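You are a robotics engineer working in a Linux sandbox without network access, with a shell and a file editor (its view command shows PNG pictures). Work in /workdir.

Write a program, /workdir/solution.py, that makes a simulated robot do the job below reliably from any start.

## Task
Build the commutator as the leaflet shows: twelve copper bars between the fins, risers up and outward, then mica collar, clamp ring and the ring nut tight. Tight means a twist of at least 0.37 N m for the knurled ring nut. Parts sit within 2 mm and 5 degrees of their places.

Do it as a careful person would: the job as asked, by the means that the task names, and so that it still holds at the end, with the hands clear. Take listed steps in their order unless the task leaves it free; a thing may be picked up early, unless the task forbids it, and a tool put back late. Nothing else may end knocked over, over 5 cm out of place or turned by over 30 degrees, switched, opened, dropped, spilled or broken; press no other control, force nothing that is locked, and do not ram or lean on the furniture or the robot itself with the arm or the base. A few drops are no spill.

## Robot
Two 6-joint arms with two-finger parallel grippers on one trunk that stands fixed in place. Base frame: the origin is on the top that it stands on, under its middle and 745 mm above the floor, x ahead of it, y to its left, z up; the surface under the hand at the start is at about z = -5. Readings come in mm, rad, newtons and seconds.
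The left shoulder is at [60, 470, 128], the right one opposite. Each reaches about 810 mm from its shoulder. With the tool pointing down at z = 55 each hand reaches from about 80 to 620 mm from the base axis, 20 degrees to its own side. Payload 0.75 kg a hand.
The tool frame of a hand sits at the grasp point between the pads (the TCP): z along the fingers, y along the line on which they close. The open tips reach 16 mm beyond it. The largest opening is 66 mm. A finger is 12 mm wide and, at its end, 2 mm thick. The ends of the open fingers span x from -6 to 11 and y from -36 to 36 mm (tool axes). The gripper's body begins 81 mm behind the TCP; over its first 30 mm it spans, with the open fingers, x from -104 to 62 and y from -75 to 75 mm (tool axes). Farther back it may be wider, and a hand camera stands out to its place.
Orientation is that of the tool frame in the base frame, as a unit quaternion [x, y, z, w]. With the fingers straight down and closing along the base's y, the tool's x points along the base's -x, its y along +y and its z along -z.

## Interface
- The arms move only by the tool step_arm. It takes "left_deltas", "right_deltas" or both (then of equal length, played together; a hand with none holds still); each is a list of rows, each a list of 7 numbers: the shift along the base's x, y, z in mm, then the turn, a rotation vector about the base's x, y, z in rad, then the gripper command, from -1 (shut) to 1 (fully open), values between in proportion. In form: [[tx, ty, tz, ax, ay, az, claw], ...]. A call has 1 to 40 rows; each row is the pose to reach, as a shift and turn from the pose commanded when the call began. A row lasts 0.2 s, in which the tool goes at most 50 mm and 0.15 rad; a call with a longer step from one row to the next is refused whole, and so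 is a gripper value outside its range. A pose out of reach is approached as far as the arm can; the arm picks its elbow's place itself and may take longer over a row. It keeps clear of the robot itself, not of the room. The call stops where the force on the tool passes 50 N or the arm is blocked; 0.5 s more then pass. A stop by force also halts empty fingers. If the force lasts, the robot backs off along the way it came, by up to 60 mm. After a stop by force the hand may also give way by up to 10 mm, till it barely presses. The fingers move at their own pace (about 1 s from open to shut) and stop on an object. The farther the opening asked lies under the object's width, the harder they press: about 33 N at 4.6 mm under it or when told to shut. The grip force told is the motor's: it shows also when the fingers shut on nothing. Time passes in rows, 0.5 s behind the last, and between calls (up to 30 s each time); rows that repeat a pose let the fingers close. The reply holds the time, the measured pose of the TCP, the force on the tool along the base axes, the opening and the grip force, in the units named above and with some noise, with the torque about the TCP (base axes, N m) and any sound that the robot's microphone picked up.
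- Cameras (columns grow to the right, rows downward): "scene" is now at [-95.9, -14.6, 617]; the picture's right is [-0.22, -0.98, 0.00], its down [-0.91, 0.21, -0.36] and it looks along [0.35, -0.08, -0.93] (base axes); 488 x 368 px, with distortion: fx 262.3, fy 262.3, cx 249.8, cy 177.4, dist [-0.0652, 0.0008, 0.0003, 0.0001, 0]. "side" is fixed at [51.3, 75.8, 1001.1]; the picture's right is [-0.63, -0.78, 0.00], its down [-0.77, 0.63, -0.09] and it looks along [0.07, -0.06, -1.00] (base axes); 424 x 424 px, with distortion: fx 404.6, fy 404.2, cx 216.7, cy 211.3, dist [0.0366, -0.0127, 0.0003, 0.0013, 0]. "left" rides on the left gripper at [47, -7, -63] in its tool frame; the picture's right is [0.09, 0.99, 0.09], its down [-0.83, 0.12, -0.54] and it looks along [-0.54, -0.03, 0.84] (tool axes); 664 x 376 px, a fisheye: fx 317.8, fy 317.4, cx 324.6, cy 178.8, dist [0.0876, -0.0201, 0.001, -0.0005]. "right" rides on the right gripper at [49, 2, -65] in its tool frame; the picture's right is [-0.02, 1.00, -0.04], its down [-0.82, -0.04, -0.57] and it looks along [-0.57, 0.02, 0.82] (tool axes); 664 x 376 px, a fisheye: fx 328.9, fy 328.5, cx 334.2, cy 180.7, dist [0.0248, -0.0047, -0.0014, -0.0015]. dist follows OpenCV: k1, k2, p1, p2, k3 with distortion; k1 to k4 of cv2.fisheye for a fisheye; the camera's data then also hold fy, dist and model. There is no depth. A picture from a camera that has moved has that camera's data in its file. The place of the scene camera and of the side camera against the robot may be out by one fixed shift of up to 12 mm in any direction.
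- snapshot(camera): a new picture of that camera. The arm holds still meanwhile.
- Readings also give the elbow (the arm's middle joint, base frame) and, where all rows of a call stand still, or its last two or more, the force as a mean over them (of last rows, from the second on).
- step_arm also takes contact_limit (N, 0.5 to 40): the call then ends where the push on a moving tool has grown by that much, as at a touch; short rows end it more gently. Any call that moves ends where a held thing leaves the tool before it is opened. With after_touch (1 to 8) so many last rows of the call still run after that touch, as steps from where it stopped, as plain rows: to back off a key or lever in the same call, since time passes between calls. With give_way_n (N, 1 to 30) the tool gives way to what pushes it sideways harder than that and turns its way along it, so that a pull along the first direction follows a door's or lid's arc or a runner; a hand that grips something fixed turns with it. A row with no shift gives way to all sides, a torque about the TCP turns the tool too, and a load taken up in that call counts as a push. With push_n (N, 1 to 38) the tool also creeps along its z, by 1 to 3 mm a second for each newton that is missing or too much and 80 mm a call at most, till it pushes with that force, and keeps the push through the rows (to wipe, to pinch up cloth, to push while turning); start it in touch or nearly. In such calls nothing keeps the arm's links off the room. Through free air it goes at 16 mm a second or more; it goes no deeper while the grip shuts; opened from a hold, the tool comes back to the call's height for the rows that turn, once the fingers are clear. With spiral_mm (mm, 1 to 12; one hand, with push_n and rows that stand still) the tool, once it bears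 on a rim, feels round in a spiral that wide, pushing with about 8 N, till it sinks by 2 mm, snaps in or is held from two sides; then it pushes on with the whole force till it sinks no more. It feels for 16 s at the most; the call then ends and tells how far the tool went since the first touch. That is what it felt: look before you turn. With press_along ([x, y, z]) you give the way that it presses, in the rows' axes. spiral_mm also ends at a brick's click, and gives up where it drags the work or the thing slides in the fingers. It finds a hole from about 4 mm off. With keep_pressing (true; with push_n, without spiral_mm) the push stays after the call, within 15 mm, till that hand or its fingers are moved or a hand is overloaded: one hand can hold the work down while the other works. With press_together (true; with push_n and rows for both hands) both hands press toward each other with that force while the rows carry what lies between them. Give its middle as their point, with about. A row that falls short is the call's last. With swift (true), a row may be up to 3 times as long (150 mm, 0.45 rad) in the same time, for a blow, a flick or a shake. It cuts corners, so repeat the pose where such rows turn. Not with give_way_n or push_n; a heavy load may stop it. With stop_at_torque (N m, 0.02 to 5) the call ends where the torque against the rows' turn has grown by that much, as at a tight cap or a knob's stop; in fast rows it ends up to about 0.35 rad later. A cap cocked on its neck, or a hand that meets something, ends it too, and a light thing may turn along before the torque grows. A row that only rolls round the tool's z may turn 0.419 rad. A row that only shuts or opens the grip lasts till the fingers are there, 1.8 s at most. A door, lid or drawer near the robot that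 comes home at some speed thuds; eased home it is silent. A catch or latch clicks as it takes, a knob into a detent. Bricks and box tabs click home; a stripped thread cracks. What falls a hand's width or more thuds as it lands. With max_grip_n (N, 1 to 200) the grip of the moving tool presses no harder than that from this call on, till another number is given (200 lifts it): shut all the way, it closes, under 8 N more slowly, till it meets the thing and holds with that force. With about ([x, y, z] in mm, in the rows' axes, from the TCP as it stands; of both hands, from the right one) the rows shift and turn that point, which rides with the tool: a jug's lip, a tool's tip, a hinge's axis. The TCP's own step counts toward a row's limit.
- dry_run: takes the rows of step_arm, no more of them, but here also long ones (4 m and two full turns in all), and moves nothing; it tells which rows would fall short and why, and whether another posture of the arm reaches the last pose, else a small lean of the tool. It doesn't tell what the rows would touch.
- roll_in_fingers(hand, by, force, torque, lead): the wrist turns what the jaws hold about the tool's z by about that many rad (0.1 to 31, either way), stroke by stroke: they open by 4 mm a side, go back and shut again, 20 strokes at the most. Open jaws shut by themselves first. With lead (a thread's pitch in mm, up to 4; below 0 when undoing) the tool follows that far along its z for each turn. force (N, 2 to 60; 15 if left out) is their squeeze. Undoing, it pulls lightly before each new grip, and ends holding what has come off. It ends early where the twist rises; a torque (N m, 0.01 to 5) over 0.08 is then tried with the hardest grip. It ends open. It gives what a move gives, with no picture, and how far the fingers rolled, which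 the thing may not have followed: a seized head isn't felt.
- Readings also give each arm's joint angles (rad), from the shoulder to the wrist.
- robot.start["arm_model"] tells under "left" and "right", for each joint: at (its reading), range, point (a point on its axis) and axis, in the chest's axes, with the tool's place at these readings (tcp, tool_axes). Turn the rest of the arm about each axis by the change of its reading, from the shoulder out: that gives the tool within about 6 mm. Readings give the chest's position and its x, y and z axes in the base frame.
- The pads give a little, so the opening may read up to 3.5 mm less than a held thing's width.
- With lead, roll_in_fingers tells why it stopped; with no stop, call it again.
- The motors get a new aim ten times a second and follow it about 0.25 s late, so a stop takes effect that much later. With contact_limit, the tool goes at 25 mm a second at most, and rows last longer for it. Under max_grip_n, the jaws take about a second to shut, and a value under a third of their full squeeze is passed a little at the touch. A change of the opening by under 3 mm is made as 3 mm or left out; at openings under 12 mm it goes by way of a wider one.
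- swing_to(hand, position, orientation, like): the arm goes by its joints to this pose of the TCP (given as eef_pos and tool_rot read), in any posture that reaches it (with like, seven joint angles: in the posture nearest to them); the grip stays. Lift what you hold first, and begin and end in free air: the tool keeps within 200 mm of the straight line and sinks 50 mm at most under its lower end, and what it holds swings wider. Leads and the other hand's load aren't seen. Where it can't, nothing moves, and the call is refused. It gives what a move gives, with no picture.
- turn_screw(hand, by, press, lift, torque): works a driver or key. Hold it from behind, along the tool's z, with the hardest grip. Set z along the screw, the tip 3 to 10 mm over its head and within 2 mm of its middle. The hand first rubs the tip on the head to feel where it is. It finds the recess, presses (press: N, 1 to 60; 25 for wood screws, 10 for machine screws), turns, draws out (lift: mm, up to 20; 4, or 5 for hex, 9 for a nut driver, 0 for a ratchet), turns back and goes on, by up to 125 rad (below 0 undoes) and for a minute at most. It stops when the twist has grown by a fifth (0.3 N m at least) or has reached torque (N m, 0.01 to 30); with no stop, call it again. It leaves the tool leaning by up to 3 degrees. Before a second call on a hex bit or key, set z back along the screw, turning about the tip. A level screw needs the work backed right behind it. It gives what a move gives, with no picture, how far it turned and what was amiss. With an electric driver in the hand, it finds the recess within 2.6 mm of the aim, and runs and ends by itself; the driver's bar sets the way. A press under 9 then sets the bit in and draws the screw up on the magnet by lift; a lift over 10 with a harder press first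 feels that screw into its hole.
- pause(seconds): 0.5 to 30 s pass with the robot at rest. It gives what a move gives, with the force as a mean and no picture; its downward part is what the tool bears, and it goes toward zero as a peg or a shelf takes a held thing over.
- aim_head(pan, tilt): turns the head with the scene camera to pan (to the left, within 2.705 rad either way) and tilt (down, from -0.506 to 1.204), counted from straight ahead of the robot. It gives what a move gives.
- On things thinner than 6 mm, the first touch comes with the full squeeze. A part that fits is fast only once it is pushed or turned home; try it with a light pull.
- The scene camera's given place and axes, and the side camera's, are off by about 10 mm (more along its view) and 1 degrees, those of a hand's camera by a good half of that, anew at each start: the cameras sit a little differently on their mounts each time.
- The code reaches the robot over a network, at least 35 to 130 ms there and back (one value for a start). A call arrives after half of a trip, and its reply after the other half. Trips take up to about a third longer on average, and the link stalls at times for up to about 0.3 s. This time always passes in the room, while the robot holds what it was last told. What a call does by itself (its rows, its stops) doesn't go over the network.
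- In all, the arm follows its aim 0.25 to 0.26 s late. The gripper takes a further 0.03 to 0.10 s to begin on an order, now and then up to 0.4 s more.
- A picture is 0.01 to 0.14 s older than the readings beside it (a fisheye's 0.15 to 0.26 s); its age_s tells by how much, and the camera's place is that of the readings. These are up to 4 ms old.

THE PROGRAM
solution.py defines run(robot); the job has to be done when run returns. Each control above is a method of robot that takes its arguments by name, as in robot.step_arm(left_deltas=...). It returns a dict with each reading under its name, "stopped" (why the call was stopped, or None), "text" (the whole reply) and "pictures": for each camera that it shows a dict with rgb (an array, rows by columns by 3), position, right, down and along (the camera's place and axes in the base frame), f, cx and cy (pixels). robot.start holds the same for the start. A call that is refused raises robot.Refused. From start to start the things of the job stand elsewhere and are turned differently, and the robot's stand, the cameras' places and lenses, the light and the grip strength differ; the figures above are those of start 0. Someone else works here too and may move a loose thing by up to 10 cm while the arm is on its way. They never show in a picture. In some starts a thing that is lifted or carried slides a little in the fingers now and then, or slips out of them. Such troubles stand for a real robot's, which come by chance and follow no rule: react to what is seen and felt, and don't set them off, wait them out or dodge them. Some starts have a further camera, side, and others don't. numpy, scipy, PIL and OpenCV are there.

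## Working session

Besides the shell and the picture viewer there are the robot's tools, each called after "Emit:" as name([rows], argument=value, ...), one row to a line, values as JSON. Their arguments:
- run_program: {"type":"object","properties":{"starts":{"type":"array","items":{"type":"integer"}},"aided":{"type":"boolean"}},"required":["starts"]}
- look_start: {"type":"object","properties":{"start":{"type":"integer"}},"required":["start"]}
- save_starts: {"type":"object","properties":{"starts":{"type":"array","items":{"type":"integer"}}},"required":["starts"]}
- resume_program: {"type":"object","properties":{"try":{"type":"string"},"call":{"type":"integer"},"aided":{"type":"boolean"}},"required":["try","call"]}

Start 0 reads:
time_s: 0.0
left_eef_pos: [331.3, 254.8, 246.2]
left_tool_rot: [0.002, 1.0, 0.006, -0.008]
left_wrist_force: [0.0, -0.4, 0.2]
left_torque: [0.03, -0.02, 0.0]
left_finger_gap: 66.1
left_grip_force: 0.0
left_joint angles: [0.67, -0.03, 0.0, 1.546, 0.0, 1.646, 0.665]
left_elbow: [99.9, 437.9, 430.0]
right_eef_pos: [343.6, -72.4, 243.8]
right_tool_rot: [-0.005, 1.0, -0.009, -0.008]
right_wrist_force: [0.4, -0.4, -0.6]
right_torque: [0.0, -0.01, 0.03]
right_finger_gap: 66.1
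right_grip_force: 0.0
right_joint angles: [0.951, 0.548, 0.0, 0.716, 0.002, 1.902, 0.941]
right_elbow: [179.8, -301.1, 353.2]
chest position: [-0.1, 0.1, 128.0]
chest axes: [[1.0, 0.0, 0.0], [0.0, 1.0, 0.0], [0.0, 0.0, 1.0]]
head pan, tilt: [-0.223, 1.201]
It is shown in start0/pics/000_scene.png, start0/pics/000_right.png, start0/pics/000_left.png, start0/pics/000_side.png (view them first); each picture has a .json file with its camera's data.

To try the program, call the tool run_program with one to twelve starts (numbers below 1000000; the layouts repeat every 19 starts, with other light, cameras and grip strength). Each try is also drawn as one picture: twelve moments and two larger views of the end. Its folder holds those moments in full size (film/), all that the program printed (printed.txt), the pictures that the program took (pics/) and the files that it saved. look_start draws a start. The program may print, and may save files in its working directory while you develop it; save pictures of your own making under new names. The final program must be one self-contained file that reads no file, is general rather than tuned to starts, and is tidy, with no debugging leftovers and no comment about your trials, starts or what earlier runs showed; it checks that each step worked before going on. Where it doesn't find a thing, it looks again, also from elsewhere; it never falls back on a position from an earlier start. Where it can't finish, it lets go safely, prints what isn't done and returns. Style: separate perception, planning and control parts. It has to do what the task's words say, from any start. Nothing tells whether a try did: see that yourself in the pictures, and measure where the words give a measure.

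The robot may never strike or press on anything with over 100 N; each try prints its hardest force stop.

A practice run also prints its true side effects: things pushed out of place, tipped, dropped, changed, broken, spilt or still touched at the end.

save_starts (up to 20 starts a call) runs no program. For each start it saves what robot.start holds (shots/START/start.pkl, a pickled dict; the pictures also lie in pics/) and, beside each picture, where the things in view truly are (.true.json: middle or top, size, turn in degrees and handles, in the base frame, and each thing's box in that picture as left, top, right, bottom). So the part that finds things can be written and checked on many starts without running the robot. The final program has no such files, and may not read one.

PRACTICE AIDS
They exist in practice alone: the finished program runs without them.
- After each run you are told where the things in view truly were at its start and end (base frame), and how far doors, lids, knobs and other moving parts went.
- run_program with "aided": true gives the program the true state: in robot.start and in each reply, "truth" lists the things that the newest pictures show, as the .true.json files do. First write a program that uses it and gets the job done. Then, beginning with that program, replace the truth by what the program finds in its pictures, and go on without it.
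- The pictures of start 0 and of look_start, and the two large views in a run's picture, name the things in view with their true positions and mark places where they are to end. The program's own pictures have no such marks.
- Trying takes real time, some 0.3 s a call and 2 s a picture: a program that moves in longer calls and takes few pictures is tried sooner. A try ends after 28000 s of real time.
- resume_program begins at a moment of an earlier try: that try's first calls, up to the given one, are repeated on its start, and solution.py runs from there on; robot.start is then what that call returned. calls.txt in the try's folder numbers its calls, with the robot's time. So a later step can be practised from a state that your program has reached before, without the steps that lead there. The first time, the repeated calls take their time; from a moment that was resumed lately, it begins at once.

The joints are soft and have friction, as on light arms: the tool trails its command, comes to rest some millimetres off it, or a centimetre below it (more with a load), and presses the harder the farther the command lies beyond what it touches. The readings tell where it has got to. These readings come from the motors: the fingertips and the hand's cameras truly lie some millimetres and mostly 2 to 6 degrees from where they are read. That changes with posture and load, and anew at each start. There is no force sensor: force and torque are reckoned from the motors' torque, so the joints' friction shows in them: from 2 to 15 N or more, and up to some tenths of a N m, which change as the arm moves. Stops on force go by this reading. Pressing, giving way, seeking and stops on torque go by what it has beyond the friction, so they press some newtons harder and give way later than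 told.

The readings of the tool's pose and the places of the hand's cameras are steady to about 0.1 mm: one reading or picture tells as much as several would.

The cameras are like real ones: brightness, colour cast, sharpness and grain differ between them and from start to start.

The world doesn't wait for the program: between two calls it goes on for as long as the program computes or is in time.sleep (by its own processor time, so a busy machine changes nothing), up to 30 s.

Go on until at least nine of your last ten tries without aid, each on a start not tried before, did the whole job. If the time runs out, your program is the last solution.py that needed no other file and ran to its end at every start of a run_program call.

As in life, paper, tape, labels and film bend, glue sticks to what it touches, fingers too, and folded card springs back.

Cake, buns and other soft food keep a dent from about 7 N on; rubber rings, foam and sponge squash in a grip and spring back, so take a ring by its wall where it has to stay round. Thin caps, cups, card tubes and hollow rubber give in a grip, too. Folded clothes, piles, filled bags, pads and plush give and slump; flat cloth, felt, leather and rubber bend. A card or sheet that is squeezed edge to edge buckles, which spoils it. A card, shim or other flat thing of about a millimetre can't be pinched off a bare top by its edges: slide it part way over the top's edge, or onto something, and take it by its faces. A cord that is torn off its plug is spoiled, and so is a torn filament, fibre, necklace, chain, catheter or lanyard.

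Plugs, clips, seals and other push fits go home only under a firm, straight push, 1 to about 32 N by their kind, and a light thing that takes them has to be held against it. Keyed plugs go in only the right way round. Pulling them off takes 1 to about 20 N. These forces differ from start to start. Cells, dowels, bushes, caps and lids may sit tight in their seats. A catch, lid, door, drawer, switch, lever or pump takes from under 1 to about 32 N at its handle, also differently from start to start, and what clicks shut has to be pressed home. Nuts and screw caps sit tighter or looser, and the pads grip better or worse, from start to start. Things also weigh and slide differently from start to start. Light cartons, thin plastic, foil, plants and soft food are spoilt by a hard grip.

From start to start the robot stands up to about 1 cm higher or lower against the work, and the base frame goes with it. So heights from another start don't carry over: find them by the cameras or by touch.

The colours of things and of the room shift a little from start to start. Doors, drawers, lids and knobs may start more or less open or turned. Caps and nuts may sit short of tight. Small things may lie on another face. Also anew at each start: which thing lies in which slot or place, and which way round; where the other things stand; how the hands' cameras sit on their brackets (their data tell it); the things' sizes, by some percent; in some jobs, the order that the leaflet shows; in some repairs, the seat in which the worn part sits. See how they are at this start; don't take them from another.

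```bash
cd /workdir; ls -laR . | head -50; for f in start0/pics/*.json; do echo $f; cat $f; echo; done; nproc; free -g; python3 -c "import cv2, scipy, numpy; print(cv2.__version__, scipy.__version__, numpy.__version__)"
```

```text
.:
total 16
drwxr-xr-x  4 agent agent 4096 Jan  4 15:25 .
drwxr-xr-x 22 root  root  4096 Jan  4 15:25 ..
drwxr-xr-x  2 agent agent 4096 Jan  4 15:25 pics
drwxr-xr-x  3 agent agent 4096 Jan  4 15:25 start0

./pics:
total 8
drwxr-xr-x 2 agent agent 4096 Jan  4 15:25 .
drwxr-xr-x 4 agent agent 4096 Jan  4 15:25 ..

./start0:
total 12
drwxr-xr-x 3 agent agent 4096 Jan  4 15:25 .
drwxr-xr-x 4 agent agent 4096 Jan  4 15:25 ..
drwxr-xr-x 2 agent agent 4096 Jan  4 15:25 pics

./start0/pics:
total 1304
drwxr-xr-x 2 agent agent   4096 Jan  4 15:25 .
drwxr-xr-x 3 agent agent   4096 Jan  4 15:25 ..
-rw-r--r-- 1 agent agent    271 Jan  1  1970 000_left.json
-rw-r--r-- 1 agent agent 378303 Jan  1  1970 000_left.png
-rw-r--r-- 1 agent agent    272 Jan  1  1970 000_right.json
-rw-r--r-- 1 agent agent 329249 Jan  1  1970 000_right.png
-rw-r--r-- 1 agent agent    272 Jan  1  1970 000_scene.json
-rw-r--r-- 1 agent agent 308736 Jan  1  1970 000_scene.png
-rw-r--r-- 1 agent agent    273 Jan  1  1970 000_side.json
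-rw-r--r-- 1 agent agent 284729 Jan  1  1970 000_side.png
start0/pics/000_left.json
{"position": [285.4, 245.6, 310.5], "right": [-0.0836, 0.9937, -0.075], "down": [0.8425, 0.1106, 0.5272], "along": [0.5321, -0.019, -0.8465], "f": 317.8, "cx": 324.6, "cy": 178.8, "fy": 317.4, "dist": [0.0876, -0.0201, 0.001, -0.0005], "model": "fisheye", "age_s": 0.241}
start0/pics/000_right.json
{"position": [295.4, -69.0, 309.9], "right": [0.0087, 0.9998, 0.0199], "down": [0.8291, -0.0183, 0.5588], "along": [0.5591, 0.0116, -0.829], "f": 328.9, "cx": 334.2, "cy": 180.7, "fy": 328.5, "dist": [0.0248, -0.0047, -0.0014, -0.0015], "model": "fisheye", "age_s": 0.163}
start0/pics/000_scene.json
{"position": [-95.9, -14.6, 617.0], "right": [-0.222, -0.9751, 0.0], "down": [-0.9088, 0.2069, -0.3624], "along": [0.3533, -0.0804, -0.932], "f": 262.3, "cx": 249.8, "cy": 177.4, "fy": 262.3, "dist": [-0.0652, 0.0008, 0.0003, 0.0001, 0], "model": "radial", "age_s": 0.116}
start0/pics/000_side.json
{"position": [51.3, 75.8, 1001.1], "right": [-0.6305, -0.7762, 0.0], "down": [-0.7729, 0.6278, -0.0925], "along": [0.0718, -0.0583, -0.9957], "f": 404.6, "cx": 216.7, "cy": 211.3, "fy": 404.2, "dist": [0.0366, -0.0127, 0.0003, 0.0013, 0], "model": "radial", "age_s": 0.115}
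2
               total        used        free      shared  buff/cache   available
Mem:               3           0           3           0           0           3
Swap:              0           0           0
4.12.0 1.16.1 2.3.5
```

View /workdir/start0/pics/000_scene.png

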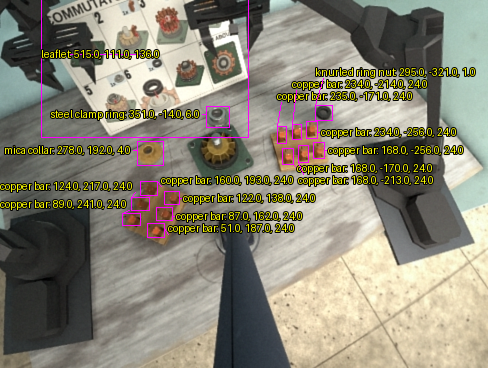

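View /workdir/start0/pics/000_right.png

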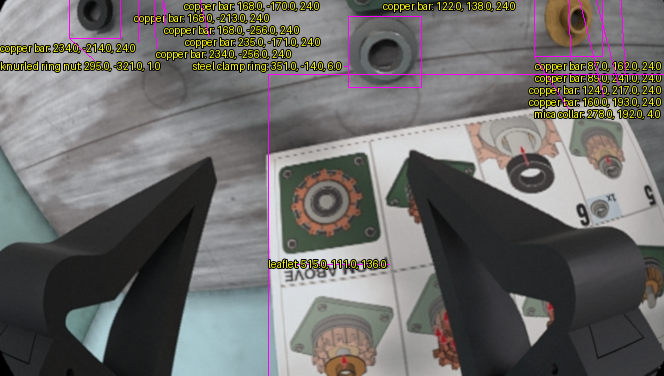

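View /workdir/start0/pics/000_left.png

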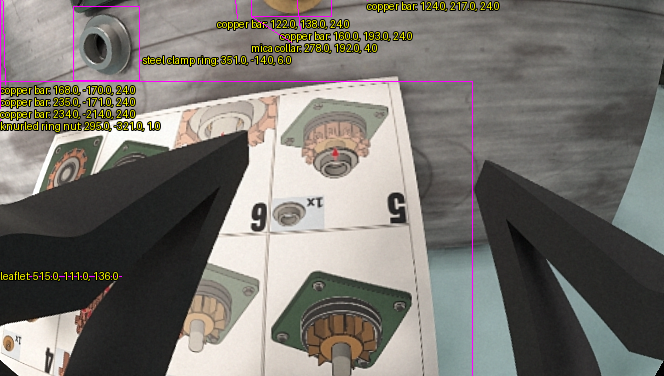

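View /workdir/start0/pics/000_side.png

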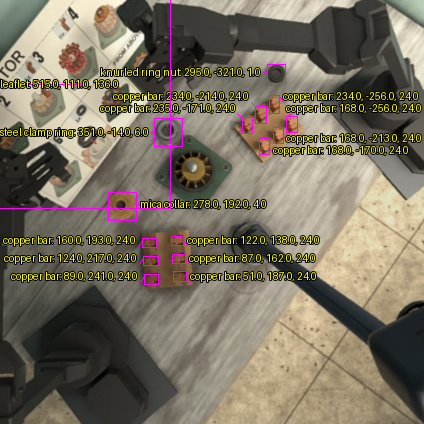

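Emit:
save_starts(starts=[0,1,2,3,4,5,6,7,8,9,10,11,12,13,14,15,16,17,18])

```text
shots/0: start.pkl, pics/000_scene.true.json, pics/000_right.true.json, pics/000_left.true.json, pics/000_side.true.json
shots/1: start.pkl, pics/000_scene.true.json, pics/000_right.true.json, pics/000_left.true.json, pics/000_side.true.json
shots/2: start.pkl, pics/000_scene.true.json, pics/000_right.true.json, pics/000_left.true.json, pics/000_side.true.json
shots/3: start.pkl, pics/000_scene.true.json, pics/000_right.true.json, pics/000_left.true.json, pics/000_side.true.json
shots/4: start.pkl, pics/000_scene.true.json, pics/000_right.true.json, pics/000_left.true.json, pics/000_side.true.json
shots/5: start.pkl, pics/000_scene.true.json, pics/000_right.true.json, pics/000_left.true.json, pics/000_side.true.json
shots/6: start.pkl, pics/000_scene.true.json, pics/000_right.true.json, pics/000_left.true.json, pics/000_side.true.json
shots/7: start.pkl, pics/000_scene.true.json, pics/000_right.true.json, pics/000_left.true.json, pics/000_side.true.json
shots/8: start.pkl, pics/000_scene.true.json, pics/000_right.true.json, pics/000_left.true.json, pics/000_side.true.json
shots/9: start.pkl, pics/000_scene.true.json, pics/000_right.true.json, pics/000_left.true.json, pics/000_side.true.json
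shots/10: start.pkl, pics/000_scene.true.json, pics/000_right.true.json, pics/000_left.true.json, pics/000_side.true.json
shots/11: start.pkl, pics/000_scene.true.json, pics/000_right.true.json, pics/000_left.true.json, pics/000_side.true.json
shots/12: start.pkl, pics/000_scene.true.json, pics/000_right.true.json, pics/000_left.true.json, pics/000_side.true.json
shots/13: start.pkl, pics/000_scene.true.json, pics/000_right.true.json, pics/000_left.true.json, pics/000_side.true.json
shots/14: start.pkl, pics/000_scene.true.json, pics/000_right.true.json, pics/000_left.true.json, pics/000_side.true.json
shots/15: start.pkl, pics/000_scene.true.json, pics/000_right.true.json, pics/000_left.true.json, pics/000_side.true.json
shots/16: start.pkl, pics/000_scene.true.json, pics/000_right.true.json, pics/000_left.true.json, pics/000_side.true.json
shots/17: start.pkl, pics/000_scene.true.json, pics/000_right.true.json, pics/000_left.true.json, pics/000_side.true.json
shots/18: start.pkl, pics/000_scene.true.json, pics/000_right.true.json, pics/000_left.true.json, pics/000_side.true.json
```

```bash
cd /workdir; ls -la shots/0 shots/0/pics; cat shots/0/pics/000_scene.true.json; echo; python3 -c "
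import pickle
d=pickle.load(open('shots/0/start.pkl','rb'))
for k,v in d.items():
    if k=='pictures':
        for c,p in v.items(): print(c,{a:(b if a!='rgb' else b.shape) for a,b in p.items()})
    else: print(k,repr(v))
"
```

```text
shots/0:
total 2536
drwxr-xr-x  3 agent agent    4096 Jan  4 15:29 .
drwxr-xr-x 21 agent agent    4096 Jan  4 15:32 ..
drwxr-xr-x  2 agent agent    4096 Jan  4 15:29 pics
-rw-r--r--  1 agent agent 2581602 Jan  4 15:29 start.pkl

shots/0/pics:
total 1264
drwxr-xr-x 2 agent agent   4096 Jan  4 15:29 .
drwxr-xr-x 3 agent agent   4096 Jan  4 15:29 ..
-rw-r--r-- 1 agent agent    271 Jan  1  1970 000_left.json
-rw-r--r-- 1 agent agent 377119 Jan  1  1970 000_left.png
-rw-r--r-- 1 agent agent   2494 Jan  1  1970 000_left.true.json
-rw-r--r-- 1 agent agent    272 Jan  1  1970 000_right.json
-rw-r--r-- 1 agent agent 315268 Jan  1  1970 000_right.png
-rw-r--r-- 1 agent agent   2649 Jan  1  1970 000_right.true.json
-rw-r--r-- 1 agent agent    272 Jan  1  1970 000_scene.json
-rw-r--r-- 1 agent agent 289988 Jan  1  1970 000_scene.png
-rw-r--r-- 1 agent agent   2672 Jan  1  1970 000_scene.true.json
-rw-r--r-- 1 agent agent    273 Jan  1  1970 000_side.json
-rw-r--r-- 1 agent agent 265948 Jan  1  1970 000_side.png
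-rw-r--r-- 1 agent agent   2668 Jan  1  1970 000_side.true.json
{"time_s": 0.0, "things": [{"name": "copper bar", "centre": [51.0, 187.0, 24.0], "size": [26.0, 21.0, 47.0], "yaw": 44.0, "tilt": 0, "foot_top_z": [0.0, 48.0], "box": [147, 223, 164, 237]}, {"name": "copper bar", "centre": [87.0, 162.0, 24.0], "size": [26.0, 21.0, 47.0], "yaw": 56.0, "tilt": 0, "foot_top_z": [0.0, 48.0], "box": [156, 207, 172, 220]}, {"name": "copper bar", "centre": [122.0, 138.0, 24.0], "size": [26.0, 21.0, 47.0], "yaw": 56.0, "tilt": 0, "foot_top_z": [0.0, 48.0], "box": [164, 191, 179, 204]}, {"name": "copper bar", "centre": [89.0, 241.0, 24.0], "size": [26.0, 21.0, 47.0], "yaw": 56.0, "tilt": 0, "foot_top_z": [0.0, 48.0], "box": [122, 213, 140, 225]}, {"name": "copper bar", "centre": [124.0, 217.0, 24.0], "size": [26.0, 21.0, 47.0], "yaw": 59.0, "tilt": 0, "foot_top_z": [0.0, 48.0], "box": [131, 197, 149, 210]}, {"name": "copper bar", "centre": [160.0, 193.0, 24.0], "size": [26.0, 21.0, 47.0], "yaw": 66.0, "tilt": 0, "foot_top_z": [0.0, 48.0], "box": [140, 181, 157, 195]}, {"name": "copper bar", "centre": [168.0, -170.0, 24.0], "size": [26.0, 21.0, 47.0], "yaw": -1.0, "tilt": 0, "foot_top_z": [0.0, 48.0], "box": [282, 148, 293, 164]}, {"name": "copper bar", "centre": [168.0, -213.0, 24.0], "size": [26.0, 21.0, 47.0], "yaw": -1.0, "tilt": 0, "foot_top_z": [0.0, 48.0], "box": [298, 145, 308, 162]}, {"name": "copper bar", "centre": [168.0, -256.0, 24.0], "size": [26.0, 21.0, 47.0], "yaw": -1.0, "tilt": 0, "foot_top_z": [0.0, 48.0], "box": [313, 142, 324, 158]}, {"name": "copper bar", "centre": [235.0, -171.0, 24.0], "size": [26.0, 21.0, 47.0], "yaw": -1.0, "tilt": 0, "foot_top_z": [0.0, 48.0], "box": [277, 126, 286, 143]}, {"name": "copper bar", "centre": [234.0, -214.0, 24.0], "size": [26.0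, 21.0, 47.0], "yaw": -1.0, "tilt": 0, "foot_top_z": [0.0, 48.0], "box": [292, 124, 301, 139]}, {"name": "copper bar", "centre": [234.0, -256.0, 24.0], "size": [26.0, 21.0, 47.0], "yaw": -1.0, "tilt": 0, "foot_top_z": [0.0, 48.0], "box": [306, 121, 317, 138]}, {"name": "mica collar", "centre": [278.0, 192.0, 4.0], "size": [70.0, 70.0, 19.0], "yaw": -59.0, "tilt": 0, "foot_top_z": [-5.0, 13.0], "box": [137, 141, 163, 165]}, {"name": "steel clamp ring", "centre": [351.0, -14.0, 6.0], "size": [69.0, 69.0, 23.0], "yaw": -88.0, "tilt": 0, "foot_top_z": [-5.0, 17.0], "box": [206, 106, 229, 127]}, {"name": "knurled ring nut", "centre": [295.0, -321.0, 1.0], "size": [45.0, 45.0, 12.0], "yaw": 23.0, "tilt": 0, "foot_top_z": [-5.0, 7.0], "box": [315, 105, 332, 120]}, {"name": "leaflet", "centre": [515.0, 111.0, 136.0], "size": [449.0, 206.0, 283.0], "yaw": -75.0, "tilt": 0, "foot_top_z": [-5.0, 278.0], "box": [41, -29, 248, 137]}]}
stopped None
text 'time_s: 0.0\nleft_eef_pos: [331.3, 254.8, 246.2]\nleft_tool_rot: [0.002, 1.0, 0.006, -0.008]\nleft_wrist_force: [0.0, -0.4, 0.2]\nleft_torque: [0.03, -0.02, 0.0]\nleft_finger_gap: 66.1\nleft_grip_force: 0.0\nleft_joint angles: [0.67, -0.03, 0.0, 1.546, 0.0, 1.646, 0.665]\nleft_elbow: [99.9, 437.9, 430.0]\nright_eef_pos: [343.6, -72.4, 243.8]\nright_tool_rot: [-0.005, 1.0, -0.009, -0.008]\nright_wrist_force: [0.4, -0.4, -0.6]\nright_torque: [0.0, -0.01, 0.03]\nright_finger_gap: 66.1\nright_grip_force: 0.0\nright_joint angles: [0.951, 0.548, 0.0, 0.716, 0.002, 1.902, 0.941]\nright_elbow: [179.8, -301.1, 353.2]\nchest position: [-0.1, 0.1, 128.0]\nchest axes: [[1.0, 0.0, 0.0], [0.0, 1.0, 0.0], [0.0, 0.0, 1.0]]\nhead pan, tilt: [-0.223, 1.201]'
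time_s 0.0
left_eef_pos [331.3, 254.8, 246.2]
left_tool_rot [0.002, 1.0, 0.006, -0.008]
left_wrist_force [0.0, -0.4, 0.2]
left_torque [0.03, -0.02, 0.0]
left_finger_gap 66.1
left_grip_force 0.0
left_joint angles [0.67, -0.03, 0.0, 1.546, 0.0, 1.646, 0.665]
left_elbow [99.9, 437.9, 430.0]
right_eef_pos [343.6, -72.4, 243.8]
right_tool_rot [-0.005, 1.0, -0.009, -0.008]
right_wrist_force [0.4, -0.4, -0.6]
right_torque [0.0, -0.01, 0.03]
right_finger_gap 66.1
right_grip_force 0.0
right_joint angles [0.951, 0.548, 0.0, 0.716, 0.002, 1.902, 0.941]
right_elbow [179.8, -301.1, 353.2]
chest position [-0.1, 0.1, 128.0]
chest axes [[1.0, 0.0, 0.0], [0.0, 1.0, 0.0], [0.0, 0.0, 1.0]]
head pan, tilt [-0.223, 1.201]
scene {'position': array([-95.9, -14.6, 617. ]), 'right': array([-0.222 , -0.9751,  0.    ]), 'down': array([-0.9088,  0.2069, -0.3624]), 'along': array([ 0.3533, -0.0804, -0.932 ]), 'f': 262.3, 'cx': 249.8, 'cy': 177.4, 'fy': 262.3, 'dist': array([-0.0652,  0.0008,  0.0003,  0.0001,  0.    ]), 'model': 'radial', 'age_s': 0.116, 'rgb': (368, 488, 3)}
right {'position': array([295.4, -69. , 309.9]), 'right': array([0.0087, 0.9998, 0.0199]), 'down': array([ 0.8291, -0.0183,  0.5588]), 'along': array([ 0.5591,  0.0116, -0.829 ]), 'f': 328.9, 'cx': 334.2, 'cy': 180.7, 'fy': 328.5, 'dist': array([ 0.0248, -0.0047, -0.0014, -0.0015]), 'model': 'fisheye', 'age_s': 0.163, 'rgb': (376, 664, 3)}
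left {'position': array([285.4, 245.6, 310.5]), 'right': array([-0.0836,  0.9937, -0.075 ]), 'down': array([0.8425, 0.1106, 0.5272]), 'along': array([ 0.5321, -0.019 , -0.8465]), 'f': 317.8, 'cx': 324.6, 'cy': 178.8, 'fy': 317.4, 'dist': array([ 0.0876, -0.0201,  0.001 , -0.0005]), 'model': 'fisheye', 'age_s': 0.241, 'rgb': (376, 664, 3)}
side {'position': array([  51.3,   75.8, 1001.1]), 'right': array([-0.6305, -0.7762,  0.    ]), 'down': array([-0.7729,  0.6278, -0.0925]), 'along': array([ 0.0718, -0.0583, -0.9957]), 'f': 404.6, 'cx': 216.7, 'cy': 211.3, 'fy': 404.2, 'dist': array([ 0.0366, -0.0127,  0.0003,  0.0013,  0.    ]), 'model': 'radial', 'age_s': 0.115, 'rgb': (424, 424, 3)}
arm_model {'left': {'at': [0.67021, -0.02897, 0.0, 1.54549, 0.00017, 1.64637, 0.66584], 'range': [[-3.05433, 3.05433], [-1.81514, 1.22173], [0.0, 0.0], [0.03491, 3.10669], [-3.05433, 3.05433], [-1.8326, 2.19911], [-3.05433, 3.05433]], 'point': [[60.0, 470.0, -48.0], [60.0, 470.0, 0.0], [60.0, 470.0, 0.0], [99.8, 438.4, 301.6], [256.3, 314.4, 312.5], [334.6, 252.3, 317.9], [332.8, 253.7, 213.2]], 'axis': [[0.0, 0.0, -1.0], [0.6212, 0.7836, 0.0], [0.0, 0.0, 0.0], [0.6212, 0.7836, 0.0], [-0.7825, 0.6203, -0.0542], [0.6212, 0.7836, -0.0001], [0.0168, -0.0131, 0.9998]], 'slides': [False, False, False, False, False, False, False], 'tcp': [331.3, 254.9, 118.2], 'tool_axes': [[-0.9999, 0.0036, 0.016], [0.0038, 0.9999, 0.0131], [-0.016, 0.0131, -0.9998]]}, 'right': {'at': [0.95068, 0.54873, 0.0, 0.71558, 0.0014, 1.90311, 0.94021], 'range': [[-3.05433, 3.05433], [-1.81514, 1.22173], [0.0, 0.0], [0.03491, 3.10669], [-3.05433, 3.05433], [-1.8326, 2.19911], [-3.05433, 3.05433]], 'point': [[60.0, -470.0, -48.0], [60.0, -470.0, 0.0], [60.0, -470.0, 0.0], [180.5, -301.3, 224.9], [291.3, -146.1, 285.3], [346.7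, -68.6, 315.4], [345.0, -70.7, 210.7]], 'axis': [[0.0, 0.0, 1.0], [-0.8138, 0.5812, 0.0], [0.0, 0.0, 0.0], [-0.8138, 0.5812, 0.0], [0.5541, 0.7758, 0.3017], [-0.814, 0.5808, 0.0014], [-0.0161, -0.0202, -0.9997]], 'slides': [False, False, False, False, False, False, False], 'tcp': [343.6, -72.6, 115.8], 'tool_axes': [[-0.9998, -0.0098, 0.0155], [-0.0101, 0.9997, -0.02], [-0.0153, -0.0202, -0.9997]]}}
```

```bash
cd /workdir; mkdir -p tmp; cat > tmp/mont.py <<'E'
import cv2, numpy as np, json, pickle
ims=[]
for s in range(19):
    im=cv2.imread(f'shots/{s}/pics/000_scene.png')
    cv2.putText(im,str(s),(5,360),0,0.8,(0,0,255),2)
    ims.append(im)
ims.append(np.zeros_like(ims[0]))
for k in range(2):
    sub=ims[k*12:(k+1)*12]
    while len(sub)%4: sub.append(np.zeros_like(ims[0]))
    cv2.imwrite(f'tmp/m{k}.png',np.vstack([np.hstack(sub[i:i+4]) for i in range(0,len(sub),4)]))
for s in range(19):
    t=json.load(open(f'shots/{s}/pics/000_scene.true.json'))
    d=pickle.load(open(f'shots/{s}/start.pkl','rb'))
    print(s, d['left_eef_pos'], d['right_eef_pos'], d['head pan, tilt'], d['pictures']['scene']['position'], list(d['pictures']))
    for th in t['things']:
        print('   ',th['name'],th['centre'],th['size'],th['yaw'],th['tilt'],th['foot_top_z'])
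E
python3 tmp/mont.py > tmp/all.txt; head -120 tmp/all.txt; grep -v "copper" tmp/all.txt
```

```text
0 [331.3, 254.8, 246.2] [343.6, -72.4, 243.8] [-0.223, 1.201] [-95.9 -14.6 617. ] ['scene', 'right', 'left', 'side']
    copper bar [51.0, 187.0, 24.0] [26.0, 21.0, 47.0] 44.0 0 [0.0, 48.0]
    copper bar [87.0, 162.0, 24.0] [26.0, 21.0, 47.0] 56.0 0 [0.0, 48.0]
    copper bar [122.0, 138.0, 24.0] [26.0, 21.0, 47.0] 56.0 0 [0.0, 48.0]
    copper bar [89.0, 241.0, 24.0] [26.0, 21.0, 47.0] 56.0 0 [0.0, 48.0]
    copper bar [124.0, 217.0, 24.0] [26.0, 21.0, 47.0] 59.0 0 [0.0, 48.0]
    copper bar [160.0, 193.0, 24.0] [26.0, 21.0, 47.0] 66.0 0 [0.0, 48.0]
    copper bar [168.0, -170.0, 24.0] [26.0, 21.0, 47.0] -1.0 0 [0.0, 48.0]
    copper bar [168.0, -213.0, 24.0] [26.0, 21.0, 47.0] -1.0 0 [0.0, 48.0]
    copper bar [168.0, -256.0, 24.0] [26.0, 21.0, 47.0] -1.0 0 [0.0, 48.0]
    copper bar [235.0, -171.0, 24.0] [26.0, 21.0, 47.0] -1.0 0 [0.0, 48.0]
    copper bar [234.0, -214.0, 24.0] [26.0, 21.0, 47.0] -1.0 0 [0.0, 48.0]
    copper bar [234.0, -256.0, 24.0] [26.0, 21.0, 47.0] -1.0 0 [0.0, 48.0]
    mica collar [278.0, 192.0, 4.0] [70.0, 70.0, 19.0] -59.0 0 [-5.0, 13.0]
    steel clamp ring [351.0, -14.0, 6.0] [69.0, 69.0, 23.0] -88.0 0 [-5.0, 17.0]
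    knurled ring nut [295.0, -321.0, 1.0] [45.0, 45.0, 12.0] 23.0 0 [-5.0, 7.0]
    leaflet [515.0, 111.0, 136.0] [449.0, 206.0, 283.0] -75.0 0 [-5.0, 278.0]
1 [315.3, 161.2, 264.3] [343.4, -74.5, 241.9] [-0.058, 1.079] [-82.8  -4.4 625.6] ['scene', 'right', 'left', 'side']
    copper bar [115.0, 215.0, 21.0] [27.0, 21.0, 49.0] 14.0 0 [-3.0, 46.0]
    copper bar [126.0, 172.0, 21.0] [27.0, 21.0, 49.0] 14.0 0 [-3.0, 46.0]
    copper bar [136.0, 130.0, 21.0] [27.0, 21.0, 49.0] 2.0 0 [-3.0, 46.0]
    copper bar [181.0, 231.0, 21.0] [27.0, 21.0, 49.0] 14.0 0 [-3.0, 46.0]
    copper bar [192.0, 189.0, 21.0] [27.0, 21.0, 49.0] 18.0 0 [-3.0, 46.0]
    copper bar [202.0, 147.0, 21.0] [27.0, 21.0, 49.0] 3.0 0 [-3.0, 46.0]
    copper bar [158.0, -153.0, 21.0] [27.0, 21.0, 49.0] -7.0 0 [-3.0, 46.0]
    copper bar [144.0, -194.0, 21.0] [27.0, 21.0, 49.0] -12.0 0 [-3.0, 46.0]
    copper bar [130.0, -236.0, 21.0] [27.0, 21.0, 49.0] -19.0 0 [-3.0, 46.0]
    copper bar [223.0, -175.0, 21.0] [27.0, 21.0, 49.0] -19.0 0 [-3.0, 46.0]
    copper bar [209.0, -216.0, 21.0] [27.0, 21.0, 49.0] -19.0 0 [-3.0, 46.0]
    copper bar [194.0, -258.0, 21.0] [27.0, 21.0, 49.0] -28.0 0 [-3.0, 46.0]
    mica collar [307.0, 101.0, 1.0] [72.0, 72.0, 19.0] -89.0 0 [-9.0, 10.0]
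    steel clamp ring [311.0, -186.0, 3.0] [71.0, 71.0, 23.0] -110.0 0 [-9.0, 15.0]
    knurled ring nut [402.0, -323.0, -3.0] [46.0, 46.0, 13.0] -82.0 0 [-9.0, 4.0]
    leaflet [518.0, -31.0, 132.0] [447.0, 205.0, 283.0] -87.0 0 [-9.0, 274.0]
2 [302.2, 184.7, 282.5] [332.1, -117.4, 270.1] [-0.286, 0.946] [-74.9 -25.1 636.7] ['scene', 'right', 'left', 'side']
    copper bar [200.0, 192.0, 28.0] [27.0, 21.0, 49.0] 24.0 0 [3.0, 53.0]
    copper bar [218.0, 151.0, 28.0] [27.0, 21.0, 49.0] 24.0 0 [3.0, 53.0]
    copper bar [236.0, 111.0, 28.0] [27.0, 21.0, 49.0] 24.0 0 [3.0, 53.0]
    copper bar [263.0, 219.0, 28.0] [27.0, 21.0, 49.0] 24.0 0 [3.0, 53.0]
    copper bar [281.0, 179.0, 28.0] [27.0, 21.0, 49.0] 24.0 0 [3.0, 53.0]
    copper bar [299.0, 138.0, 28.0] [27.0, 21.0, 49.0] 24.0 0 [3.0, 53.0]
    copper bar [116.0, -166.0, 28.0] [27.0, 21.0, 49.0] -5.0 0 [3.0, 53.0]
    copper bar [117.0, -211.0, 28.0] [27.0, 21.0, 49.0] 1.0 0 [3.0, 53.0]
    copper bar [117.0, -255.0, 28.0] [27.0, 21.0, 49.0] 1.0 0 [3.0, 53.0]
    copper bar [185.0, -166.0, 28.0] [27.0, 21.0, 49.0] 1.0 0 [3.0, 53.0]
    copper bar [185.0, -210.0, 28.0] [27.0, 21.0, 49.0] 1.0 0 [3.0, 53.0]
    copper bar [186.0, -254.0, 28.0] [27.0, 21.0, 49.0] 1.0 0 [3.0, 53.0]
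    mica collar [383.0, 86.0, 7.0] [72.0, 72.0, 19.0] -117.0 0 [-2.0, 17.0]
    steel clamp ring [326.0, -191.0, 9.0] [72.0, 72.0, 24.0] -85.0 0 [-2.0, 21.0]
    knurled ring nut [262.0, -315.0, 4.0] [46.0, 46.0, 13.0] -88.0 0 [-2.0, 10.0]
    pocket block [245.0, 163.0, 6.0] [137.0, 118.0, 18.0] -66.0 0 [-2.0, 15.0]
3 [335.0, 111.5, 247.3] [309.2, -171.5, 295.8] [-0.026, 1.038] [-79.   -2.1 628.9] ['scene', 'right', 'left', 'side']
    copper bar [147.0, 221.0, 26.0] [27.0, 21.0, 49.0] -4.0 0 [1.0, 51.0]
    copper bar [144.0, 177.0, 26.0] [27.0, 21.0, 49.0] -4.0 0 [1.0, 51.0]
    copper bar [141.0, 132.0, 26.0] [27.0, 21.0, 49.0] -4.0 0 [1.0, 51.0]
    copper bar [216.0, 217.0, 26.0] [27.0, 21.0, 49.0] -4.0 0 [1.0, 51.0]
    copper bar [213.0, 172.0, 26.0] [27.0, 21.0, 49.0] -4.0 0 [1.0, 51.0]
    copper bar [211.0, 128.0, 26.0] [27.0, 21.0, 49.0] -4.0 0 [1.0, 51.0]
    copper bar [69.0, -161.0, 26.0] [27.0, 21.0, 49.0] 15.0 0 [1.0, 51.0]
    copper bar [81.0, -204.0, 26.0] [27.0, 21.0, 49.0] 15.0 0 [1.0, 51.0]
    copper bar [93.0, -247.0, 26.0] [27.0, 21.0, 49.0] 15.0 0 [1.0, 51.0]
    copper bar [136.0, -143.0, 26.0] [27.0, 21.0, 49.0] 15.0 0 [1.0, 51.0]
    copper bar [148.0, -186.0, 26.0] [27.0, 21.0, 49.0] 15.0 0 [1.0, 51.0]
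    copper bar [159.0, -229.0, 26.0] [27.0, 21.0, 49.0] 15.0 0 [1.0, 51.0]
    mica collar [259.0, -259.0, 5.0] [73.0, 73.0, 20.0] -134.0 0 [-5.0, 15.0]
    steel clamp ring [276.0, -145.0, 7.0] [72.0, 72.0, 24.0] -108.0 0 [-5.0, 19.0]
    knurled ring nut [326.0, 240.0, 2.0] [46.0, 46.0, 13.0] -92.0 0 [-5.0, 8.0]
    leaflet [506.0, 34.0, 137.0] [448.0, 205.0, 283.0] -93.0 0 [-5.0, 278.0]
4 [344.8, 74.5, 245.8] [350.5, -282.5, 276.8] [-0.072, 1.009] [-76.6  -5.9 631.2] ['scene', 'right', 'left', 'side']
    copper bar [212.0, 131.0, 26.0] [26.0, 20.0, 47.0] 16.0 0 [3.0, 50.0]
    copper bar [218.0, 89.0, 26.0] [26.0, 20.0, 47.0] 7.0 0 [3.0, 50.0]
    copper bar [223.0, 47.0, 26.0] [26.0, 20.0, 47.0] 13.0 0 [3.0, 50.0]
    copper bar [277.0, 139.0, 26.0] [26.0, 20.0, 47.0] 7.0 0 [3.0, 50.0]
    copper bar [283.0, 96.0, 26.0] [26.0, 20.0, 47.0] 8.0 0 [3.0, 50.0]
    copper bar [288.0, 55.0, 26.0] [26.0, 20.0, 47.0] 7.0 0 [3.0, 50.0]
    copper bar [259.0, -152.0, 26.0] [26.0, 20.0, 47.0] -12.0 0 [3.0, 50.0]
    copper bar [250.0, -193.0, 26.0] [26.0, 20.0, 47.0] -12.0 0 [3.0, 50.0]
    copper bar [241.0, -234.0, 26.0] [26.0, 20.0, 47.0] -12.0 0 [3.0, 50.0]
    copper bar [324.0, -165.0, 26.0] [26.0, 20.0, 47.0] -12.0 0 [3.0, 50.0]
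    copper bar [315.0, -207.0, 26.0] [26.0, 20.0, 47.0] -12.0 0 [3.0, 50.0]
    copper bar [306.0, -248.0, 26.0] [26.0, 20.0, 47.0] -12.0 0 [3.0, 50.0]
    mica collar [416.0, -224.0, 7.0] [69.0, 69.0, 19.0] -101.0 0 [-3.0, 16.0]
    steel clamp ring [403.0, 94.0, 9.0] [69.0, 69.0, 23.0] -102.0 0 [-3.0, 20.0]
    knurled ring nut [382.0, -355.0, 3.0] [44.0, 44.0, 12.0] 127.0 0 [-3.0, 9.0]
    pocket block [245.0, 92.0, 6.0] [132.0, 113.0, 17.0] -83.0 0 [-3.0, 14.0]
5 [321.3, 147.9, 252.2] [324.7, -138.0, 275.8] [-0.374, 0.969] [-79.  -31.7 634.6] ['scene', 'right', 'left', 'side']
    copper bar [159.0, 187.0, 29.0] [27.0, 22.0, 50.0] -14.0 0 [4.0, 54.0]
    copper bar [156.0, 142.0, 29.0] [27.0, 22.0, 50.0] -3.0 0 [4.0, 54.0]
    copper bar [154.0, 97.0, 29.0] [27.0, 22.0, 50.0] -3.0 0 [4.0, 54.0]
    copper bar [228.0, 183.0, 29.0] [27.0, 22.0, 50.0] -2.0 0 [4.0, 54.0]
    copper bar [226.0, 138.0, 29.0] [27.0, 22.0, 50.0] -3.0 0 [4.0, 54.0]
    copper bar [224.0, 94.0, 29.0] [27.0, 22.0, 50.0] -3.0 0 [4.0, 54.0]
    copper bar [196.0, -203.0, 29.0] [27.0, 22.0, 50.0] -3.0 0 [4.0, 54.0]
    copper bar [193.0, -247.0, 29.0] [27.0, 22.0, 50.0] -3.0 0 [4.0, 54.0]
    copper bar [190.0, -291.0, 29.0] [27.0, 22.0, 50.0] -14.0 0 [4.0, 54.0]
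    copper bar [265.0, -207.0, 29.0] [27.0, 22.0, 50.0] -3.0 0 [4.0, 54.0]
    copper bar [263.0, -252.0, 29.0] [27.0, 22.0, 50.0] -3.0 0 [4.0, 54.0]
    copper bar [260.0, -296.0, 29.0] [27.0, 22.0, 50.0] -3.0 0 [4.0, 54.0]
    mica collar [419.0, 152.0, 8.0] [73.0, 73.0, 20.0] -71.0 0 [-2.0, 18.0]
    steel clamp ring [391.0, -250.0, 10.0] [73.0, 73.0, 24.0] -93.0 0 [-2.0, 22.0]
    knurled ring nut [495.0, -300.0, 5.0] [47.0, 47.0, 13.0] -62.0 0 [-2.0, 11.0]
    pocket block [186.0, 140.0, 7.0] [139.0, 119.0, 18.0] -93.0 0 [-2.0, 16.0]
6 [266.0, 114.5, 288.9] [322.7, -140.8, 244.8] [-0.15, 1.058] [-81.6 -11.9 627.2] ['scene', 'right', 'left', 'side']
    copper bar [164.0, 176.0, 23.0] [27.0, 21.0, 50.0] 2.0 0 [-2.0, 48.0]
    copper bar [165.0, 130.0, 23.0] [27.0, 21.0, 50.0] 12.0 0 [-2.0, 48.0]
    copper bar [166.0, 86.0, 23.0] [27.0, 21.0, 50.0] 2.0 0 [-2.0, 48.0]
    copper bar [233.0, 177.0, 23.0] [27.0, 21.0, 50.0] -8.0 0 [-2.0, 48.0]
    copper bar [234.0, 133.0, 23.0] [27.0, 21.0, 50.0] 2.0 0 [-2.0, 48.0]
    copper bar [236.0, 88.0, 23.0] [27.0, 21.0, 50.0] 2.0 0 [-2.0, 48.0]
    copper bar [201.0, -204.0, 23.0] [27.0, 21.0, 50.0] -22.0 0 [-2.0, 48.0]
    copper bar [176.0, -241.0, 23.0] [27.0, 21.0, 50.0] -34.0 0 [-2.0, 48.0]
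    copper bar [151.0, -278.0, 23.0] [27.0, 21.0, 50.0] -34.0 0 [-2.0, 48.0]
    copper bar [258.0, -243.0, 23.0] [27.0, 21.0, 50.0] -34.0 0 [-2.0, 48.0]
    copper bar [233.0, -280.0, 23.0] [27.0, 21.0, 50.0] -34.0 0 [-2.0, 48.0]
    copper bar [209.0, -317.0, 23.0] [27.0, 21.0, 50.0] -34.0 0 [-2.0, 48.0]
    mica collar [351.0, 177.0, 2.0] [73.0, 73.0, 20.0] -103.0 0 [-8.0, 12.0]
    steel clamp ring [378.0, -147.0, 4.0] [73.0, 73.0, 24.0] -79.0 0 [-8.0, 16.0]
    knurled ring nut [344.0, -287.0, -1.0] [47.0, 47.0, 13.0] -64.0 0 [-8.0, 5.0]
    leaflet [562.0, -106.0, 127.0] [427.0, 196.0, 270.0] -100.0 0 [-8.0, 262.0]
7 [331.8, 120.6, 244.7] [306.4, -175.9, 284.1] [-0.073, 1.042] [-79.6  -5.8 628.5] ['scene', 'right', 'left', 'side']
0 [331.3, 254.8, 246.2] [343.6, -72.4, 243.8] [-0.223, 1.201] [-95.9 -14.6 617. ] ['scene', 'right', 'left', 'side']
    mica collar [278.0, 192.0, 4.0] [70.0, 70.0, 19.0] -59.0 0 [-5.0, 13.0]
    steel clamp ring [351.0, -14.0, 6.0] [69.0, 69.0, 23.0] -88.0 0 [-5.0, 17.0]
    knurled ring nut [295.0, -321.0, 1.0] [45.0, 45.0, 12.0] 23.0 0 [-5.0, 7.0]
    leaflet [515.0, 111.0, 136.0] [449.0, 206.0, 283.0] -75.0 0 [-5.0, 278.0]
1 [315.3, 161.2, 264.3] [343.4, -74.5, 241.9] [-0.058, 1.079] [-82.8  -4.4 625.6] ['scene', 'right', 'left', 'side']
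    mica collar [307.0, 101.0, 1.0] [72.0, 72.0, 19.0] -89.0 0 [-9.0, 10.0]
    steel clamp ring [311.0, -186.0, 3.0] [71.0, 71.0, 23.0] -110.0 0 [-9.0, 15.0]
    knurled ring nut [402.0, -323.0, -3.0] [46.0, 46.0, 13.0] -82.0 0 [-9.0, 4.0]
    leaflet [518.0, -31.0, 132.0] [447.0, 205.0, 283.0] -87.0 0 [-9.0, 274.0]
2 [302.2, 184.7, 282.5] [332.1, -117.4, 270.1] [-0.286, 0.946] [-74.9 -25.1 636.7] ['scene', 'right', 'left', 'side']
    mica collar [383.0, 86.0, 7.0] [72.0, 72.0, 19.0] -117.0 0 [-2.0, 17.0]
    steel clamp ring [326.0, -191.0, 9.0] [72.0, 72.0, 24.0] -85.0 0 [-2.0, 21.0]
    knurled ring nut [262.0, -315.0, 4.0] [46.0, 46.0, 13.0] -88.0 0 [-2.0, 10.0]
    pocket block [245.0, 163.0, 6.0] [137.0, 118.0, 18.0] -66.0 0 [-2.0, 15.0]
3 [335.0, 111.5, 247.3] [309.2, -171.5, 295.8] [-0.026, 1.038] [-79.   -2.1 628.9] ['scene', 'right', 'left', 'side']
    mica collar [259.0, -259.0, 5.0] [73.0, 73.0, 20.0] -134.0 0 [-5.0, 15.0]
    steel clamp ring [276.0, -145.0, 7.0] [72.0, 72.0, 24.0] -108.0 0 [-5.0, 19.0]
    knurled ring nut [326.0, 240.0, 2.0] [46.0, 46.0, 13.0] -92.0 0 [-5.0, 8.0]
    leaflet [506.0, 34.0, 137.0] [448.0, 205.0, 283.0] -93.0 0 [-5.0, 278.0]
4 [344.8, 74.5, 245.8] [350.5, -282.5, 276.8] [-0.072, 1.009] [-76.6  -5.9 631.2] ['scene', 'right', 'left', 'side']
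    mica collar [416.0, -224.0, 7.0] [69.0, 69.0, 19.0] -101.0 0 [-3.0, 16.0]
    steel clamp ring [403.0, 94.0, 9.0] [69.0, 69.0, 23.0] -102.0 0 [-3.0, 20.0]
    knurled ring nut [382.0, -355.0, 3.0] [44.0, 44.0, 12.0] 127.0 0 [-3.0, 9.0]
    pocket block [245.0, 92.0, 6.0] [132.0, 113.0, 17.0] -83.0 0 [-3.0, 14.0]
5 [321.3, 147.9, 252.2] [324.7, -138.0, 275.8] [-0.374, 0.969] [-79.  -31.7 634.6] ['scene', 'right', 'left', 'side']
    mica collar [419.0, 152.0, 8.0] [73.0, 73.0, 20.0] -71.0 0 [-2.0, 18.0]
    steel clamp ring [391.0, -250.0, 10.0] [73.0, 73.0, 24.0] -93.0 0 [-2.0, 22.0]
    knurled ring nut [495.0, -300.0, 5.0] [47.0, 47.0, 13.0] -62.0 0 [-2.0, 11.0]
    pocket block [186.0, 140.0, 7.0] [139.0, 119.0, 18.0] -93.0 0 [-2.0, 16.0]
6 [266.0, 114.5, 288.9] [322.7, -140.8, 244.8] [-0.15, 1.058] [-81.6 -11.9 627.2] ['scene', 'right', 'left', 'side']
    mica collar [351.0, 177.0, 2.0] [73.0, 73.0, 20.0] -103.0 0 [-8.0, 12.0]
    steel clamp ring [378.0, -147.0, 4.0] [73.0, 73.0, 24.0] -79.0 0 [-8.0, 16.0]
    knurled ring nut [344.0, -287.0, -1.0] [47.0, 47.0, 13.0] -64.0 0 [-8.0, 5.0]
    leaflet [562.0, -106.0, 127.0] [427.0, 196.0, 270.0] -100.0 0 [-8.0, 262.0]
7 [331.8, 120.6, 244.7] [306.4, -175.9, 284.1] [-0.073, 1.042] [-79.6  -5.8 628.5] ['scene', 'right', 'left', 'side']
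    mica collar [313.0, -197.0, 3.0] [71.0, 71.0, 19.0] -103.0 0 [-6.0, 13.0]
    steel clamp ring [379.0, 50.0, 5.0] [71.0, 71.0, 23.0] 57.0 0 [-6.0, 17.0]
    knurled ring nut [294.0, -288.0, 0.0] [46.0, 46.0, 13.0] -94.0 0 [-6.0, 6.0]
    pocket block [224.0, 148.0, 2.0] [136.0, 116.0, 17.0] -105.0 0 [-6.0, 11.0]
8 [274.8, 91.0, 284.0] [328.1, -127.7, 243.7] [-0.168, 1.138] [-89.2 -12.  621.1] ['scene', 'right', 'left', 'side']
    mica collar [406.0, -244.0, 1.0] [73.0, 73.0, 20.0] -66.0 0 [-9.0, 11.0]
    steel clamp ring [328.0, 237.0, 3.0] [73.0, 73.0, 24.0] -97.0 0 [-9.0, 15.0]
    knurled ring nut [348.0, -181.0, -2.0] [47.0, 47.0, 13.0] -131.0 0 [-9.0, 4.0]
    pocket block [206.0, -189.0, 0.0] [139.0, 119.0, 18.0] -83.0 0 [-9.0, 9.0]
9 [309.1, 171.4, 244.3] [339.3, -91.6, 242.3] [-0.182, 1.096] [-85.5 -13.6 624.3] ['scene', 'right', 'left', 'side']
    mica collar [363.0, -240.0, 2.0] [70.0, 70.0, 19.0] 18.0 0 [-7.0, 12.0]
    steel clamp ring [353.0, -47.0, 4.0] [69.0, 69.0, 23.0] -77.0 0 [-7.0, 16.0]
    knurled ring nut [353.0, 145.0, -1.0] [45.0, 45.0, 12.0] -98.0 0 [-7.0, 5.0]
    leaflet [510.0, 134.0, 131.0] [436.0, 200.0, 275.0] -80.0 0 [-7.0, 268.0]
10 [331.5, 121.6, 250.8] [327.1, -130.7, 251.5] [-0.138, 1.066] [-82.3 -10.9 626.5] ['scene', 'right', 'left', 'side']
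    mica collar [428.0, 177.0, 8.0] [74.0, 74.0, 20.0] -109.0 0 [-2.0, 18.0]
    steel clamp ring [424.0, -208.0, 10.0] [73.0, 73.0, 24.0] -88.0 0 [-2.0, 22.0]
    knurled ring nut [348.0, -349.0, 4.0] [47.0, 47.0, 13.0] -144.0 0 [-2.0, 11.0]
    pocket block [185.0, 104.0, 7.0] [140.0, 120.0, 18.0] -108.0 0 [-2.0, 16.0]
11 [334.6, 112.3, 243.2] [304.2, -180.6, 293.6] [-0.208, 1.162] [-92.  -14.3 619.5] ['scene', 'right', 'left', 'side']
    mica collar [292.0, -150.0, 2.0] [72.0, 72.0, 19.0] -110.0 0 [-8.0, 11.0]
    steel clamp ring [262.0, 132.0, 4.0] [71.0, 71.0, 23.0] -54.0 0 [-8.0, 15.0]
    knurled ring nut [292.0, -263.0, -2.0] [46.0, 46.0, 13.0] -101.0 0 [-8.0, 5.0]
    leaflet [514.0, 33.0, 125.0] [420.0, 193.0, 266.0] -88.0 0 [-8.0, 258.0]
12 [349.6, 48.6, 242.6] [278.1, -219.3, 291.3] [-0.017, 1.08] [-82.9  -1.3 625.4] ['scene', 'right', 'left', 'side']
    mica collar [335.0, -196.0, 3.0] [70.0, 70.0, 19.0] -85.0 0 [-7.0, 12.0]
    steel clamp ring [448.0, 29.0, 5.0] [70.0, 70.0, 23.0] 6.0 0 [-7.0, 16.0]
    knurled ring nut [281.0, -405.0, -1.0] [45.0, 45.0, 12.0] -91.0 0 [-7.0, 6.0]
    pocket block [235.0, 111.0, 2.0] [133.0, 114.0, 17.0] -137.0 0 [-7.0, 10.0]
13 [267.8, 232.4, 325.0] [284.3, -34.4, 242.6] [-0.272, 1.173] [-94.2 -18.4 618.7] ['scene', 'right', 'left', 'side']
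    mica collar [242.0, 239.0, 3.0] [69.0, 69.0, 19.0] -133.0 0 [-6.0, 13.0]
    steel clamp ring [370.0, -130.0, 5.0] [69.0, 69.0, 23.0] -81.0 0 [-6.0, 17.0]
    knurled ring nut [217.0, -334.0, 0.0] [44.0, 44.0, 12.0] -93.0 0 [-6.0, 6.0]
    pocket block [221.0, -195.0, 2.0] [132.0, 113.0, 17.0] -98.0 0 [-6.0, 11.0]
14 [349.7, 45.3, 240.3] [345.9, -365.5, 265.8] [-0.093, 1.148] [-89.4  -6.6 620.5] ['scene', 'right', 'left', 'side']
    mica collar [317.0, -218.0, 1.0] [70.0, 70.0, 19.0] -75.0 0 [-9.0, 10.0]
    steel clamp ring [316.0, 196.0, 3.0] [70.0, 70.0, 23.0] -165.0 0 [-9.0, 14.0]
    knurled ring nut [231.0, -342.0, -3.0] [45.0, 45.0, 12.0] -56.0 0 [-9.0, 4.0]
    leaflet [511.0, 10.0, 120.0] [407.0, 187.0, 257.0] -91.0 0 [-9.0, 249.0]
15 [413.1, 346.0, 254.5] [300.2, -469.8, 324.4] [-0.075, 1.035] [-79.   -6.1 629. ] ['scene', 'right', 'left', 'side']
    mica collar [316.0, 218.0, 10.0] [73.0, 73.0, 20.0] -110.0 0 [0.0, 20.0]
    steel clamp ring [351.0, -91.0, 12.0] [73.0, 73.0, 24.0] -98.0 0 [0.0, 24.0]
    knurled ring nut [380.0, -219.0, 6.0] [47.0, 47.0, 13.0] -86.0 0 [0.0, 13.0]
    pocket block [181.0, 280.0, 9.0] [140.0, 120.0, 18.0] -81.0 0 [0.0, 18.0]
16 [294.0, 197.9, 310.3] [268.0, -104.4, 286.1] [-0.017, 1.045] [-79.6  -1.5 628.2] ['scene', 'right', 'left', 'side']
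    mica collar [387.0, 143.0, 4.0] [68.0, 68.0, 18.0] -104.0 0 [-5.0, 13.0]
    steel clamp ring [397.0, -149.0, 6.0] [68.0, 68.0, 22.0] -112.0 0 [-5.0, 17.0]
    knurled ring nut [421.0, -246.0, 1.0] [44.0, 44.0, 12.0] -76.0 0 [-5.0, 7.0]
    pocket block [215.0, -202.0, 3.0] [130.0, 111.0, 17.0] -42.0 0 [-5.0, 11.0]
17 [332.8, 120.4, 242.6] [311.0, -166.5, 242.8] [0.087, 1.138] [-88.5   6.2 621.2] ['scene', 'right', 'left', 'side']
    mica collar [447.0, -24.0, 2.0] [69.0, 69.0, 19.0] -57.0 0 [-7.0, 11.0]
    steel clamp ring [405.0, 162.0, 4.0] [69.0, 69.0, 23.0] -89.0 0 [-7.0, 15.0]
    knurled ring nut [402.0, -126.0, -1.0] [44.0, 44.0, 12.0] -72.0 0 [-7.0, 5.0]
    pocket block [280.0, -217.0, 1.0] [132.0, 113.0, 17.0] -57.0 0 [-7.0, 9.0]
18 [305.7, 178.2, 243.1] [342.9, -76.1, 241.6] [-0.271, 1.162] [-93.  -18.6 619.4] ['scene', 'right', 'left', 'side']
    mica collar [412.0, 108.0, 0.0] [72.0, 72.0, 19.0] -76.0 0 [-10.0, 10.0]
    steel clamp ring [400.0, -151.0, 2.0] [72.0, 72.0, 24.0] -90.0 0 [-10.0, 14.0]
    knurled ring nut [390.0, -247.0, -3.0] [46.0, 46.0, 13.0] -152.0 0 [-10.0, 3.0]
    pocket block [285.0, 192.0, -1.0] [137.0, 118.0, 18.0] -107.0 0 [-10.0, 8.0]
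```

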